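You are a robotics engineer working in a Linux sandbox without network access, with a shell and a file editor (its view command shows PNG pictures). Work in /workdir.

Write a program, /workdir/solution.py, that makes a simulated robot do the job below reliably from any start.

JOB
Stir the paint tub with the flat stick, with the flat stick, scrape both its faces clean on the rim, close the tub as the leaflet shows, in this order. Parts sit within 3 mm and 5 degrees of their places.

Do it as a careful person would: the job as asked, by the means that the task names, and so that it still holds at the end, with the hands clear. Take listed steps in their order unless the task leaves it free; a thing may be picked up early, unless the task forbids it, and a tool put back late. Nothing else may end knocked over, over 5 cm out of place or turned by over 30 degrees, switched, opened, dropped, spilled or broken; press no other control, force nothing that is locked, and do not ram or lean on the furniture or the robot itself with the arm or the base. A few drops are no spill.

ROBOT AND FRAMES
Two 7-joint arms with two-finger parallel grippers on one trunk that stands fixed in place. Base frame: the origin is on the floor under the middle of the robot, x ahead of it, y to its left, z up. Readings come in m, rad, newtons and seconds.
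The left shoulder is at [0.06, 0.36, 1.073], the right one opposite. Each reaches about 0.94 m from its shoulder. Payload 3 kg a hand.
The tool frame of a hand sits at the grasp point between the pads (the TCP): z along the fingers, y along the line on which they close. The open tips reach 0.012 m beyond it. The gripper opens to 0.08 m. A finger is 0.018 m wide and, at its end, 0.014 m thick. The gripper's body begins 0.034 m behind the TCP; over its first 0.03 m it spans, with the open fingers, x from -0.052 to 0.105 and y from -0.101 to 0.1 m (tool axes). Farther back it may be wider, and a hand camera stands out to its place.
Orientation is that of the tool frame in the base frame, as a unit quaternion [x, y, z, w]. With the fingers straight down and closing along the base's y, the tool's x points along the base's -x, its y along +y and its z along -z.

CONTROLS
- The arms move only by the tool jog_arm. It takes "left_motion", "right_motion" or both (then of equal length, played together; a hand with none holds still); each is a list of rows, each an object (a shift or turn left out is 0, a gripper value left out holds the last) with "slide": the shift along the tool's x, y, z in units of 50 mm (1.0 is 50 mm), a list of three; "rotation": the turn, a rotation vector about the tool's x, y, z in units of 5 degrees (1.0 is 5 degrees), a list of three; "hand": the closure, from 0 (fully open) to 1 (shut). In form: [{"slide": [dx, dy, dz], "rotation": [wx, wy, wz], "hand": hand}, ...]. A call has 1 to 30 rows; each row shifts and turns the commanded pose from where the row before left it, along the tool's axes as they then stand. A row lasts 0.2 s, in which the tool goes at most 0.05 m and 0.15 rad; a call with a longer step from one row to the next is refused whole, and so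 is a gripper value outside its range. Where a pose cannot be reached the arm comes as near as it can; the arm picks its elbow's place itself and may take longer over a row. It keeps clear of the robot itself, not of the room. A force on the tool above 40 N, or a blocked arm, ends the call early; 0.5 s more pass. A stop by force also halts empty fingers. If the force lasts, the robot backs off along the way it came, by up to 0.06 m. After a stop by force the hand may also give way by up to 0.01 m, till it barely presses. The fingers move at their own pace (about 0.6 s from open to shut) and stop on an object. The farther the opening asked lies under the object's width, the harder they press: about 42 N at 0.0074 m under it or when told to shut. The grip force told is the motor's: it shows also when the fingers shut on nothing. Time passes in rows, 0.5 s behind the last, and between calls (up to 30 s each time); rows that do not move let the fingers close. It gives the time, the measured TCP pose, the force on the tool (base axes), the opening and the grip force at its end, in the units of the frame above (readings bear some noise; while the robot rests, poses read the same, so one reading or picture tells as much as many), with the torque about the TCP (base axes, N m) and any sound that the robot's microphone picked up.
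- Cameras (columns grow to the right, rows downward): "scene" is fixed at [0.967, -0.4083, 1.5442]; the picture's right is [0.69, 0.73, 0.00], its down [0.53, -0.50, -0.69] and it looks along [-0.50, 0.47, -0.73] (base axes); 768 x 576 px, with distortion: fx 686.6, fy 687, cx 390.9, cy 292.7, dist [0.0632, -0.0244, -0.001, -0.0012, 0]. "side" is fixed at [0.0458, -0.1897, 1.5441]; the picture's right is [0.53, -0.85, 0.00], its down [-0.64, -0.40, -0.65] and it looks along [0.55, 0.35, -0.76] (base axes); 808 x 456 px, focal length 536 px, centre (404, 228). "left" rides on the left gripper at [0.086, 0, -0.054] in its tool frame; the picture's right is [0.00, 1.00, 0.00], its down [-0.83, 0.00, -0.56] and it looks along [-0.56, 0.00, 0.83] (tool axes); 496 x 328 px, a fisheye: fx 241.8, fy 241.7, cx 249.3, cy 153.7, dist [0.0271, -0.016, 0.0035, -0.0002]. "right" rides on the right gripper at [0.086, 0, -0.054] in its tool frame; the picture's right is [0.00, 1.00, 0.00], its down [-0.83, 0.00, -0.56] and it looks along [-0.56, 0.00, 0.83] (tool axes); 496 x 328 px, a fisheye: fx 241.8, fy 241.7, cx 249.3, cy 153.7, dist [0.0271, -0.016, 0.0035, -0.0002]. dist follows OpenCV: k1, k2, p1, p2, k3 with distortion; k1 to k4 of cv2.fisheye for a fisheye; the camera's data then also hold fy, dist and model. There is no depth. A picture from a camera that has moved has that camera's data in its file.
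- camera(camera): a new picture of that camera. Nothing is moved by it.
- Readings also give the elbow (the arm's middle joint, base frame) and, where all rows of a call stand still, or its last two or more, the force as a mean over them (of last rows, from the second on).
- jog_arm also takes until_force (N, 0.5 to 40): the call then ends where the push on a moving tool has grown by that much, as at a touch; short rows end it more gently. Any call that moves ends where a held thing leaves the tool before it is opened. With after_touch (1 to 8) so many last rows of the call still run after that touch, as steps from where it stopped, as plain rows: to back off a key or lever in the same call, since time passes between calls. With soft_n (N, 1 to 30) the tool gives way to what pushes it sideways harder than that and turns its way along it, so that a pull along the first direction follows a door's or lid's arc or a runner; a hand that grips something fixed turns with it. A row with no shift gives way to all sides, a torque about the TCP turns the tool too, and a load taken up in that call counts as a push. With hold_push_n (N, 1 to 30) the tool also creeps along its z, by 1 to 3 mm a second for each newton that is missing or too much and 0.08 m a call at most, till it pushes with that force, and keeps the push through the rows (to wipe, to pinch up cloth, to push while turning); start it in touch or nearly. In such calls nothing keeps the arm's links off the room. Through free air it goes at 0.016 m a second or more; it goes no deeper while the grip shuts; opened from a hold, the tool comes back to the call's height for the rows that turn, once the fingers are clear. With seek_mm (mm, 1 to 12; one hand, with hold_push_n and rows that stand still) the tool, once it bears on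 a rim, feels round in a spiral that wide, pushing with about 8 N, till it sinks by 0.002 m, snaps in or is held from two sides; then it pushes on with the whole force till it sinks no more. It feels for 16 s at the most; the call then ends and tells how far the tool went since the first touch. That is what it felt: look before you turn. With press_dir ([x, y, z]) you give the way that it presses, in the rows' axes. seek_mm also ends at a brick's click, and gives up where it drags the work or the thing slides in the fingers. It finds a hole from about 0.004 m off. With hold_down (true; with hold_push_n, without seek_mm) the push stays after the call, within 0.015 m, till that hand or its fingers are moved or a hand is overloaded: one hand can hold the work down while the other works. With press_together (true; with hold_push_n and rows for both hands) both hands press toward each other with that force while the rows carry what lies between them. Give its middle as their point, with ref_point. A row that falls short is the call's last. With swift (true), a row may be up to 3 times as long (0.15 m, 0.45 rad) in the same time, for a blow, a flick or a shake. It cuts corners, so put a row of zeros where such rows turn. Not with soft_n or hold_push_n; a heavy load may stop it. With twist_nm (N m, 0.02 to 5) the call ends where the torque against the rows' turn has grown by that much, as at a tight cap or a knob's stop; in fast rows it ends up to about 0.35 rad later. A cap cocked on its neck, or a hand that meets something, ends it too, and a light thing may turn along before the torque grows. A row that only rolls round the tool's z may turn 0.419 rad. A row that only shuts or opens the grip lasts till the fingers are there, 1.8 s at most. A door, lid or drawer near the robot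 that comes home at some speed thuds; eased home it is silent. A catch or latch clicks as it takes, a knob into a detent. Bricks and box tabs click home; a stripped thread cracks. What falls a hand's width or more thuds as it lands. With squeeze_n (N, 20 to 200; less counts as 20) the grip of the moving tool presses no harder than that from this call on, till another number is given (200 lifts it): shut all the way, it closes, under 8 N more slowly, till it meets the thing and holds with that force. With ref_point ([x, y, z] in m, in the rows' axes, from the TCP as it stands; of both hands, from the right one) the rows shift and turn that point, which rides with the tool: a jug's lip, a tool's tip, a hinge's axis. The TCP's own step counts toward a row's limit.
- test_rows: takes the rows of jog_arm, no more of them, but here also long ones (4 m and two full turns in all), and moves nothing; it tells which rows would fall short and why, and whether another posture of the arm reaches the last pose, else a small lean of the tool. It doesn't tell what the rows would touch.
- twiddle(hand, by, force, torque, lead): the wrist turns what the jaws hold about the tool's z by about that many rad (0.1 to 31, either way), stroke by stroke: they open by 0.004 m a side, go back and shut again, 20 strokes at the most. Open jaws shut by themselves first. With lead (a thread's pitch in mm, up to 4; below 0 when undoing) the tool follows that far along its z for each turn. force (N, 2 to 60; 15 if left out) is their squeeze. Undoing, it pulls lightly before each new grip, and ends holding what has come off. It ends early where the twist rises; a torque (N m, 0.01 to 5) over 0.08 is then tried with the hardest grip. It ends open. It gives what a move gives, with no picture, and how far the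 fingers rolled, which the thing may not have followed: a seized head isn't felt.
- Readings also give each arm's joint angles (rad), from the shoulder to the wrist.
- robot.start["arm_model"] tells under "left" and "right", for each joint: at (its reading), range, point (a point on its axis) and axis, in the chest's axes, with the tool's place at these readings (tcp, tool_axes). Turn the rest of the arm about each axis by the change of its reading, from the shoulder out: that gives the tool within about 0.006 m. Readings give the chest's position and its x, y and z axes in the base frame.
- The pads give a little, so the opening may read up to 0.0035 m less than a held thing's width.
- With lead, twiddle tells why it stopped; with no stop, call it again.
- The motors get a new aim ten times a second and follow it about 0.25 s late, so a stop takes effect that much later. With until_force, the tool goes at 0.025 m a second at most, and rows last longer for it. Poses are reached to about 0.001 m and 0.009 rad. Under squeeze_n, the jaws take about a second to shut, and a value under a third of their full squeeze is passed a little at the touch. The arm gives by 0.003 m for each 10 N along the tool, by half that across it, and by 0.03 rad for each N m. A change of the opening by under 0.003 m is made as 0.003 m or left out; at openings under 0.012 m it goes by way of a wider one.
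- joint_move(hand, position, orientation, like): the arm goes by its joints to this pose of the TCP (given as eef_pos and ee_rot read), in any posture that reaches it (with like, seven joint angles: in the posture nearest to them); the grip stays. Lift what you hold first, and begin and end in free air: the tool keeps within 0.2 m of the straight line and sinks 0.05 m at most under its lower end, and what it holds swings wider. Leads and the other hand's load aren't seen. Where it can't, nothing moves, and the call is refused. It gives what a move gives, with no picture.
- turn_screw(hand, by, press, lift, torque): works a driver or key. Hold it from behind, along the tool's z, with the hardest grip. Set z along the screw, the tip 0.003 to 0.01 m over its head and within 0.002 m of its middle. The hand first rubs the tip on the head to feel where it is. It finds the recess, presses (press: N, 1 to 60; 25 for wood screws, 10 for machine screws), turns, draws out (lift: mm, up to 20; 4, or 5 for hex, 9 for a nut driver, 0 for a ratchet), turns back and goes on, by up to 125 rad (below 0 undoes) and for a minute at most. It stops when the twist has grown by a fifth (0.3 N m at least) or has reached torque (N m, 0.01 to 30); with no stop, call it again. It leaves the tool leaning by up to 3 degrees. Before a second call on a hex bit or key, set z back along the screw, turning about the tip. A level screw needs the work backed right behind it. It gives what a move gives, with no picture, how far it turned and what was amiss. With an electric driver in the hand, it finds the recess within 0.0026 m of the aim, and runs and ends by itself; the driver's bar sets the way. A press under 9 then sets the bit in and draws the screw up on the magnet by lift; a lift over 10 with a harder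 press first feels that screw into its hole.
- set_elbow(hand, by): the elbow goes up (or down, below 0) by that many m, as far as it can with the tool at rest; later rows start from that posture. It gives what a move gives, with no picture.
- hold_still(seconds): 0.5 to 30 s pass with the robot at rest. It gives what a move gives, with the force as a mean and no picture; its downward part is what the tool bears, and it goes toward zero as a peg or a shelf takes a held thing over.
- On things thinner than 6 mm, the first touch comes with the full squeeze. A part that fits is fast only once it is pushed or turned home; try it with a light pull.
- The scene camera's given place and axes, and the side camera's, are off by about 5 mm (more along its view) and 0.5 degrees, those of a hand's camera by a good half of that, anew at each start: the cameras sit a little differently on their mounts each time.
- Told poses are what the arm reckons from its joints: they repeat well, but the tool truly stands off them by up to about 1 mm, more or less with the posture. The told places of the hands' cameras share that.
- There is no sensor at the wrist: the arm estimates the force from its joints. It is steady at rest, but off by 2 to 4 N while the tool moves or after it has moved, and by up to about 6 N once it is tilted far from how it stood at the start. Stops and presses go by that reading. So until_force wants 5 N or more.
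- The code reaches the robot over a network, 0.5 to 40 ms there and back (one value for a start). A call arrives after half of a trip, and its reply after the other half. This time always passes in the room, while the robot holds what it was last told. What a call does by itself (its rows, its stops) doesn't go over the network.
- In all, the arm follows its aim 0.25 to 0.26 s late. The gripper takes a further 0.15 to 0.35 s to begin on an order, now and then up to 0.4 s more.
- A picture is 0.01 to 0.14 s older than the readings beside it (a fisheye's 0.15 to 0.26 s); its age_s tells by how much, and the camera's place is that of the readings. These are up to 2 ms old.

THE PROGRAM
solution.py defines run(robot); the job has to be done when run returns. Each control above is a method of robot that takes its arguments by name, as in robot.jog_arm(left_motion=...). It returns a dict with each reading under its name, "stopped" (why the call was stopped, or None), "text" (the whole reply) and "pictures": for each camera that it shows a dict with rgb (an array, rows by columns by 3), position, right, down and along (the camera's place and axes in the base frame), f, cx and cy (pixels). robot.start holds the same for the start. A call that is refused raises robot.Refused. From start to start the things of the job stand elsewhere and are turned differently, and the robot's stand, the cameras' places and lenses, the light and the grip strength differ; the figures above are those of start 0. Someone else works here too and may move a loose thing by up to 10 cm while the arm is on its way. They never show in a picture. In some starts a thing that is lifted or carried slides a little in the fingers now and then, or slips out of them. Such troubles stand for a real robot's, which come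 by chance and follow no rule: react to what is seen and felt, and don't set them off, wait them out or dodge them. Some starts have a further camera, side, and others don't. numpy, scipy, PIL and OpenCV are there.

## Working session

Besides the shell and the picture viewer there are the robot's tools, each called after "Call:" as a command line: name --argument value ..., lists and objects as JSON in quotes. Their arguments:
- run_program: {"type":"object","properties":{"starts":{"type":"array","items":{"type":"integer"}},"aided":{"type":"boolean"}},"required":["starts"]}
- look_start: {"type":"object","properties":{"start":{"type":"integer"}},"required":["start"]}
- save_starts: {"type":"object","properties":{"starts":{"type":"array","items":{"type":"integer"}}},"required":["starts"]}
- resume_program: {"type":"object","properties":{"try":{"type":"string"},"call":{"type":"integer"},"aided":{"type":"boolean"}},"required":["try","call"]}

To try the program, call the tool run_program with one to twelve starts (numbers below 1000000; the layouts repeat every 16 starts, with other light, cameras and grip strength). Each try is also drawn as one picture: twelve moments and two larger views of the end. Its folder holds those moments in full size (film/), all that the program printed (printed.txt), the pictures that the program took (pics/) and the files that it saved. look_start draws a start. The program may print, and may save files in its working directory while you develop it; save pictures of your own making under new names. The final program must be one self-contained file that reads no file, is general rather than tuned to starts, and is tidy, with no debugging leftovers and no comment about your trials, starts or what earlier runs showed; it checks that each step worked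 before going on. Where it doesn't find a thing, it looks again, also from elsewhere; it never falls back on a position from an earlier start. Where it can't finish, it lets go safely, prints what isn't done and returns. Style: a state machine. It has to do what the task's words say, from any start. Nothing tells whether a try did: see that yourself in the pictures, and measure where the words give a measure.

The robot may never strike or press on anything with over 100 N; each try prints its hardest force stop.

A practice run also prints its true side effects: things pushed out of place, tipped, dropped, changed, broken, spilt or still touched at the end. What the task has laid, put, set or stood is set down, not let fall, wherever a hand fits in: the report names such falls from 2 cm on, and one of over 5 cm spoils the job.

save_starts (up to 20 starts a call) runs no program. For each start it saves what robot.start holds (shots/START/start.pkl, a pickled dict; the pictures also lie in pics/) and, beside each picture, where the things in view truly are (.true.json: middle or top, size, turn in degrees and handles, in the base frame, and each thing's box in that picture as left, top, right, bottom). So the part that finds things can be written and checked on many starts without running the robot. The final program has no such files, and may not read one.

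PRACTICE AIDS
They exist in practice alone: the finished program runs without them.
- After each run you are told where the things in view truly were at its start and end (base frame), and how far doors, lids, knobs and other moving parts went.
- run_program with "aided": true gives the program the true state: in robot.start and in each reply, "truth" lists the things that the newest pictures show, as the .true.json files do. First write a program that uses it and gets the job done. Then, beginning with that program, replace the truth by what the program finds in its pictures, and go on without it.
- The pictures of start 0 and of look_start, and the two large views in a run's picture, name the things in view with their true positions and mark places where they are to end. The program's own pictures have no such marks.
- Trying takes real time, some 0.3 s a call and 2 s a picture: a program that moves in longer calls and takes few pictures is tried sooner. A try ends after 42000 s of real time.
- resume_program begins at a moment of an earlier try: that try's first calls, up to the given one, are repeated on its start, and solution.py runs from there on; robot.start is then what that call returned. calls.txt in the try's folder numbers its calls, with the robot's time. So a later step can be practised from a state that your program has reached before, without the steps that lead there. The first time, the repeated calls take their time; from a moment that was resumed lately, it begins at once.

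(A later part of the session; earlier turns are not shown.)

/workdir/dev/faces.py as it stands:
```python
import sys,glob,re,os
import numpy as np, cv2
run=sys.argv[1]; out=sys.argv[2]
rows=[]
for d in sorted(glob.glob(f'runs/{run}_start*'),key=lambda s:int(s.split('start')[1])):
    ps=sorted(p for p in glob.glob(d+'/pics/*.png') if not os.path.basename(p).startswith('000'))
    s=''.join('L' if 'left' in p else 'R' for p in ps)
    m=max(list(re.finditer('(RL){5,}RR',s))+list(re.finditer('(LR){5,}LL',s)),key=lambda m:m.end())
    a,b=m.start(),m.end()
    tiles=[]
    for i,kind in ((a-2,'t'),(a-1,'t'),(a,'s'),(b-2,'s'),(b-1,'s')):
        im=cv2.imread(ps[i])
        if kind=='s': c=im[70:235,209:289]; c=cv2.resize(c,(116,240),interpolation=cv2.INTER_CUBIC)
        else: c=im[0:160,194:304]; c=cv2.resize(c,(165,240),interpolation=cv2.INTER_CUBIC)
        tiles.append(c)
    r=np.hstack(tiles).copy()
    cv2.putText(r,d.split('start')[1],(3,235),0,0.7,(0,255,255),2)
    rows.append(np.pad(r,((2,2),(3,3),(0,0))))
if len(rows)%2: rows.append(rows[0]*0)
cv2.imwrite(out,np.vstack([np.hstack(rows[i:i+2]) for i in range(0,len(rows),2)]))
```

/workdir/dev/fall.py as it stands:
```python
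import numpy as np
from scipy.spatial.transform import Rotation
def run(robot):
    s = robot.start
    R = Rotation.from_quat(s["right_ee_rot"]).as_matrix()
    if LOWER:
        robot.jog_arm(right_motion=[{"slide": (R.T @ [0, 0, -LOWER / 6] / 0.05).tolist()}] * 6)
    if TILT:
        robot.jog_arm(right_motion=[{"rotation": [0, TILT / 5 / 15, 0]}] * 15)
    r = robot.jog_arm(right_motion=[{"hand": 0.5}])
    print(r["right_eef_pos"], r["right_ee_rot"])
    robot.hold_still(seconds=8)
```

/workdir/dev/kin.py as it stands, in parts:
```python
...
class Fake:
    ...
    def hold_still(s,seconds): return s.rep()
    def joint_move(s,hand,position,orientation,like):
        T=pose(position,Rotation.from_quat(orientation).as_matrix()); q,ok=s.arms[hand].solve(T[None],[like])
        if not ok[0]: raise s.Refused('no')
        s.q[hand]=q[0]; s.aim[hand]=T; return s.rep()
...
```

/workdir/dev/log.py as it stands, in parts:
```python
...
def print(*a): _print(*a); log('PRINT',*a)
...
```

```bash
cd /workdir && (echo "TILT=-70; LOWER=0"; cat dev/fall.py) > solution.py
```

```text
(no output)
```

Call:
resume_program --try "041_start124" --call 456 --aided true

```text
start 124: the program ran to its end; ended at 722 s after 3 calls; force stops 0; side effects: none; picture: runs/046_start124/film.png
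truly, at the start (base frame, m): flat stick middle [0.531, 0.155, 0.849], turned -89.0 degrees; paint tub middle [0.51, 0.018, 0.786], turned 0.0 degrees; purple ring middle [0.402, 0.15, 0.746], turned 20.0 degrees; sieve middle [0.405, 0.037, 0.755], turned -106.0 degrees; tub lid middle [0.305, -0.044, 0.76], turned -1.0 degrees; spout middle [0.78, 0.045, 0.76], turned -32.0 degrees; spout cap middle [0.69, 0.062, 0.748], turned -165.0 degrees; leaflet middle [0.496, 0.338, 0.873], turned 6.0 degrees; drip glass middle [0.531, 0.138, 0.79], turned 1.0 degrees
truly, at the end (base frame, m): flat stick middle [0.53, 0.155, 0.845], turned -86.0 degrees; paint tub middle [0.511, 0.018, 0.786], turned 0.0 degrees; purple ring middle [0.51, 0.018, 0.836], turned 7.0 degrees; tub lid middle [0.511, 0.018, 0.839], turned -21.0 degrees; spout middle [0.511, 0.018, 0.873], turned 7.0 degrees; spout cap middle [0.534, -0.11, 0.748], turned 75.0 degrees; drip glass middle [0.531, 0.138, 0.79], turned 1.0 degrees; leaflet middle [0.496, 0.338, 0.873], turned 6.0 degrees; yellow ring middle [0.325, 0.133, 0.746], turned 0.0 degrees; cup handle middle [1.1, 0.081, 0.782], turned 0.0 degrees
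[0.6841, 0.0599, 0.9654] [-0.11, 0.81, 0.079, 0.57]
```

```bash
cd /workdir && cat src/*.py > solution.py
```

```text
(no output)
```

```bash
cd /workdir && cat > solution.py <<'E'
import numpy as np
from scipy.spatial.transform import Rotation
def run(robot):
    r = robot.start
    p = np.array(r["right_eef_pos"]); R = Rotation.from_quat(r["right_ee_rot"])
    for d, a in ((0.01, 0), (-0.02, 0), (0.03, 0), (-0.04, 0), (0.08, 0), (-0.06, 0), (0, -0.1), (0, -0.2), (0, -0.4), (0, 0.7)):
        p = p + [0, -d, 0]; R = R * Rotation.from_rotvec([0, a, 0])
        t, q = r["time_s"], np.array(r["right_joint angles"])
        r = robot.joint_move(hand="right", position=p.tolist(), orientation=R.as_quat().tolist(), like=q.tolist())
        print(d, a, round(r["time_s"] - t, 2), np.abs(np.array(r["right_joint angles"]) - q).max().round(3), r["stopped"], r["right_width"])
E
```

```text
(no output)
```

Call:
resume_program --try "041_start124" --call 456

```text
start 124: the program ran to its end; ended at 721 s after 10 calls; force stops 0; side effects: tub tip is still touched; picture: runs/047_start124/film.png
truly, at the start (base frame, m): flat stick middle [0.531, 0.155, 0.849], turned -89.0 degrees; paint tub middle [0.51, 0.018, 0.786], turned 0.0 degrees; purple ring middle [0.402, 0.15, 0.746], turned 20.0 degrees; sieve middle [0.405, 0.037, 0.755], turned -106.0 degrees; tub lid middle [0.305, -0.044, 0.76], turned -1.0 degrees; spout middle [0.78, 0.045, 0.76], turned -32.0 degrees; spout cap middle [0.69, 0.062, 0.748], turned -165.0 degrees; leaflet middle [0.496, 0.338, 0.873], turned 6.0 degrees; drip glass middle [0.531, 0.138, 0.79], turned 1.0 degrees
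truly, at the end (base frame, m): flat stick middle [0.53, 0.155, 0.845], turned -86.0 degrees; paint tub middle [0.511, 0.018, 0.786], turned 0.0 degrees; purple ring middle [0.51, 0.018, 0.836], turned 7.0 degrees; tub lid middle [0.511, 0.018, 0.839], turned -21.0 degrees; spout middle [0.511, 0.018, 0.873], turned 7.0 degrees; spout cap middle [0.692, 0.06, 0.96], turned 112.0 degrees; drip glass middle [0.531, 0.138, 0.79], turned 1.0 degrees; leaflet middle [0.496, 0.338, 0.873], turned 6.0 degrees; yellow ring middle [0.325, 0.133, 0.746], turned 0.0 degrees; cup handle middle [1.1, 0.081, 0.782], turned 0.0 degrees
0.01 0 0.7 0.042 None 0.0162
-0.02 0 0.9 0.086 None 0.0162
0.03 0 1.0 0.126 None 0.0162
-0.04 0 1.0 0.176 None 0.0162
0.08 0 1.2 0.302 None 0.0162
-0.06 0 1.1 0.21 None 0.0162
0 -0.1 1.0 0.17 None 0.0162
0 -0.2 1.1 0.293 None 0.0162
0 -0.4 1.5 0.551 None 0.0162
0 0.7 2.3 1.007 None 0.0162
```

```bash
cd /workdir && cat src/*.py > solution.py
```

```text
(no output)
```

```bash
cd /workdir && cat > solution.py <<'E'
def run(robot):
    s = robot.start
    print({k: s.get(k) for k in ("time_s", "right_eef_pos", "right_ee_rot", "right_width", "stopped")})
    for _ in range(10):
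        r = robot.camera(camera="side")
        print([str(t)[:70] for t in r["truth"] if "spout cap" in str(t)][:1])
        r = robot.hold_still(seconds=0.5)
        print(r["time_s"], end=" ")
E
```

```text
(no output)
```

Call:
resume_program --try "041_start124" --call 457 --aided true

```text
start 124: the program ran to its end; ended at 721 s after 20 calls; force stops 0; side effects: tub tip is still touched; picture: runs/048_start124/film.png
truly, at the start (base frame, m): flat stick middle [0.531, 0.155, 0.849], turned -89.0 degrees; paint tub middle [0.51, 0.018, 0.786], turned 0.0 degrees; purple ring middle [0.402, 0.15, 0.746], turned 20.0 degrees; sieve middle [0.405, 0.037, 0.755], turned -106.0 degrees; tub lid middle [0.305, -0.044, 0.76], turned -1.0 degrees; spout middle [0.78, 0.045, 0.76], turned -32.0 degrees; spout cap middle [0.69, 0.062, 0.748], turned -165.0 degrees; leaflet middle [0.496, 0.338, 0.873], turned 6.0 degrees; drip glass middle [0.531, 0.138, 0.79], turned 1.0 degrees
truly, at the end (base frame, m): flat stick middle [0.53, 0.155, 0.845], turned -86.0 degrees; paint tub middle [0.511, 0.018, 0.786], turned 0.0 degrees; purple ring middle [0.51, 0.018, 0.836], turned 7.0 degrees; tub lid middle [0.511, 0.018, 0.839], turned -21.0 degrees; spout middle [0.511, 0.018, 0.873], turned 7.0 degrees; spout cap middle [0.541, 0.014, 0.931], turned -21.0 degrees; drip glass middle [0.531, 0.138, 0.79], turned 1.0 degrees; yellow ring middle [0.325, 0.133, 0.746], turned 0.0 degrees; green ring middle [0.285, 0.053, 0.746], turned 0.0 degrees; leaflet middle [0.496, 0.338, 0.873], turned 6.0 degrees
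{'time_s': 710.6, 'right_eef_pos': [0.5404, 0.0143, 0.9397], 'right_ee_rot': [0.194, 0.891, 0.069, -0.404], 'right_width': 0.0162, 'stopped': None}
["{'name': 'spout cap', 'centre': [0.541, 0.014, 0.931], 'size': [0.017,"]
711.7 ["{'name': 'spout cap', 'centre': [0.541, 0.014, 0.931], 'size': [0.017,"]
712.8 ["{'name': 'spout cap', 'centre': [0.541, 0.014, 0.931], 'size': [0.017,"]
713.8 ["{'name': 'spout cap', 'centre': [0.541, 0.014, 0.931], 'size': [0.017,"]
714.9 ["{'name': 'spout cap', 'centre': [0.541, 0.014, 0.931], 'size': [0.017,"]
716.0 ["{'name': 'spout cap', 'centre': [0.541, 0.014, 0.931], 'size': [0.017,"]
717.1 ["{'name': 'spout cap', 'centre': [0.541, 0.014, 0.931], 'size': [0.017,"]
718.2 ["{'name': 'spout cap', 'centre': [0.541, 0.014, 0.931], 'size': [0.017,"]
719.2 ["{'name': 'spout cap', 'centre': [0.541, 0.014, 0.931], 'size': [0.017,"]
720.3 ["{'name': 'spout cap', 'centre': [0.541, 0.014, 0.931], 'size': [0.017,"]
721.4
```

```bash
cd /workdir && cat src/*.py > solution.py && cmp solution.py bak/solution_run041.py
```

```text
(no output)
```

```bash
cd /workdir && cmp solution.py runs/041_start124/solution.py && cmp solution.py runs/040_start107/solution.py && echo "solution.py is the tested file" && python dev/faces.py 041 /workdir/dev/faces041.png; grep -h "fell\|fall" runs/04[01]_start*/printed.txt | head
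```

```text
solution.py is the tested file
```

View /workdir/dev/faces041.png

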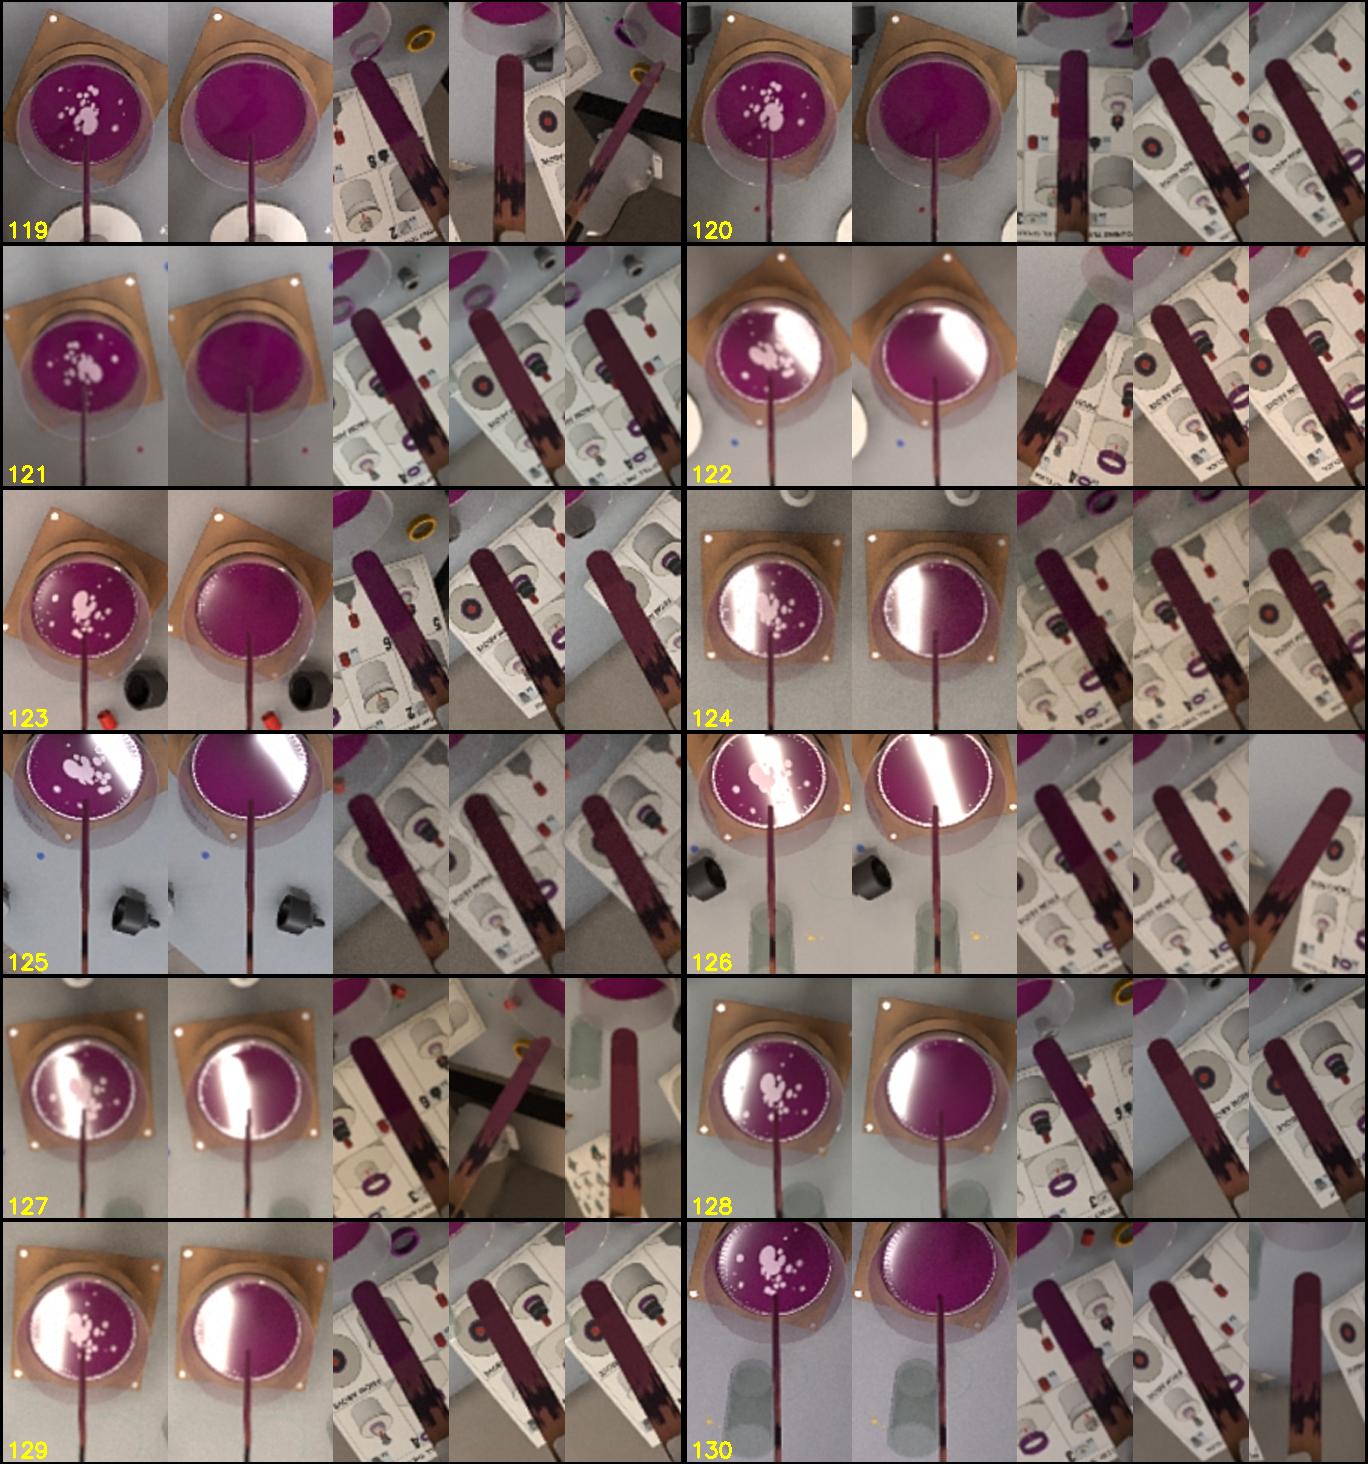

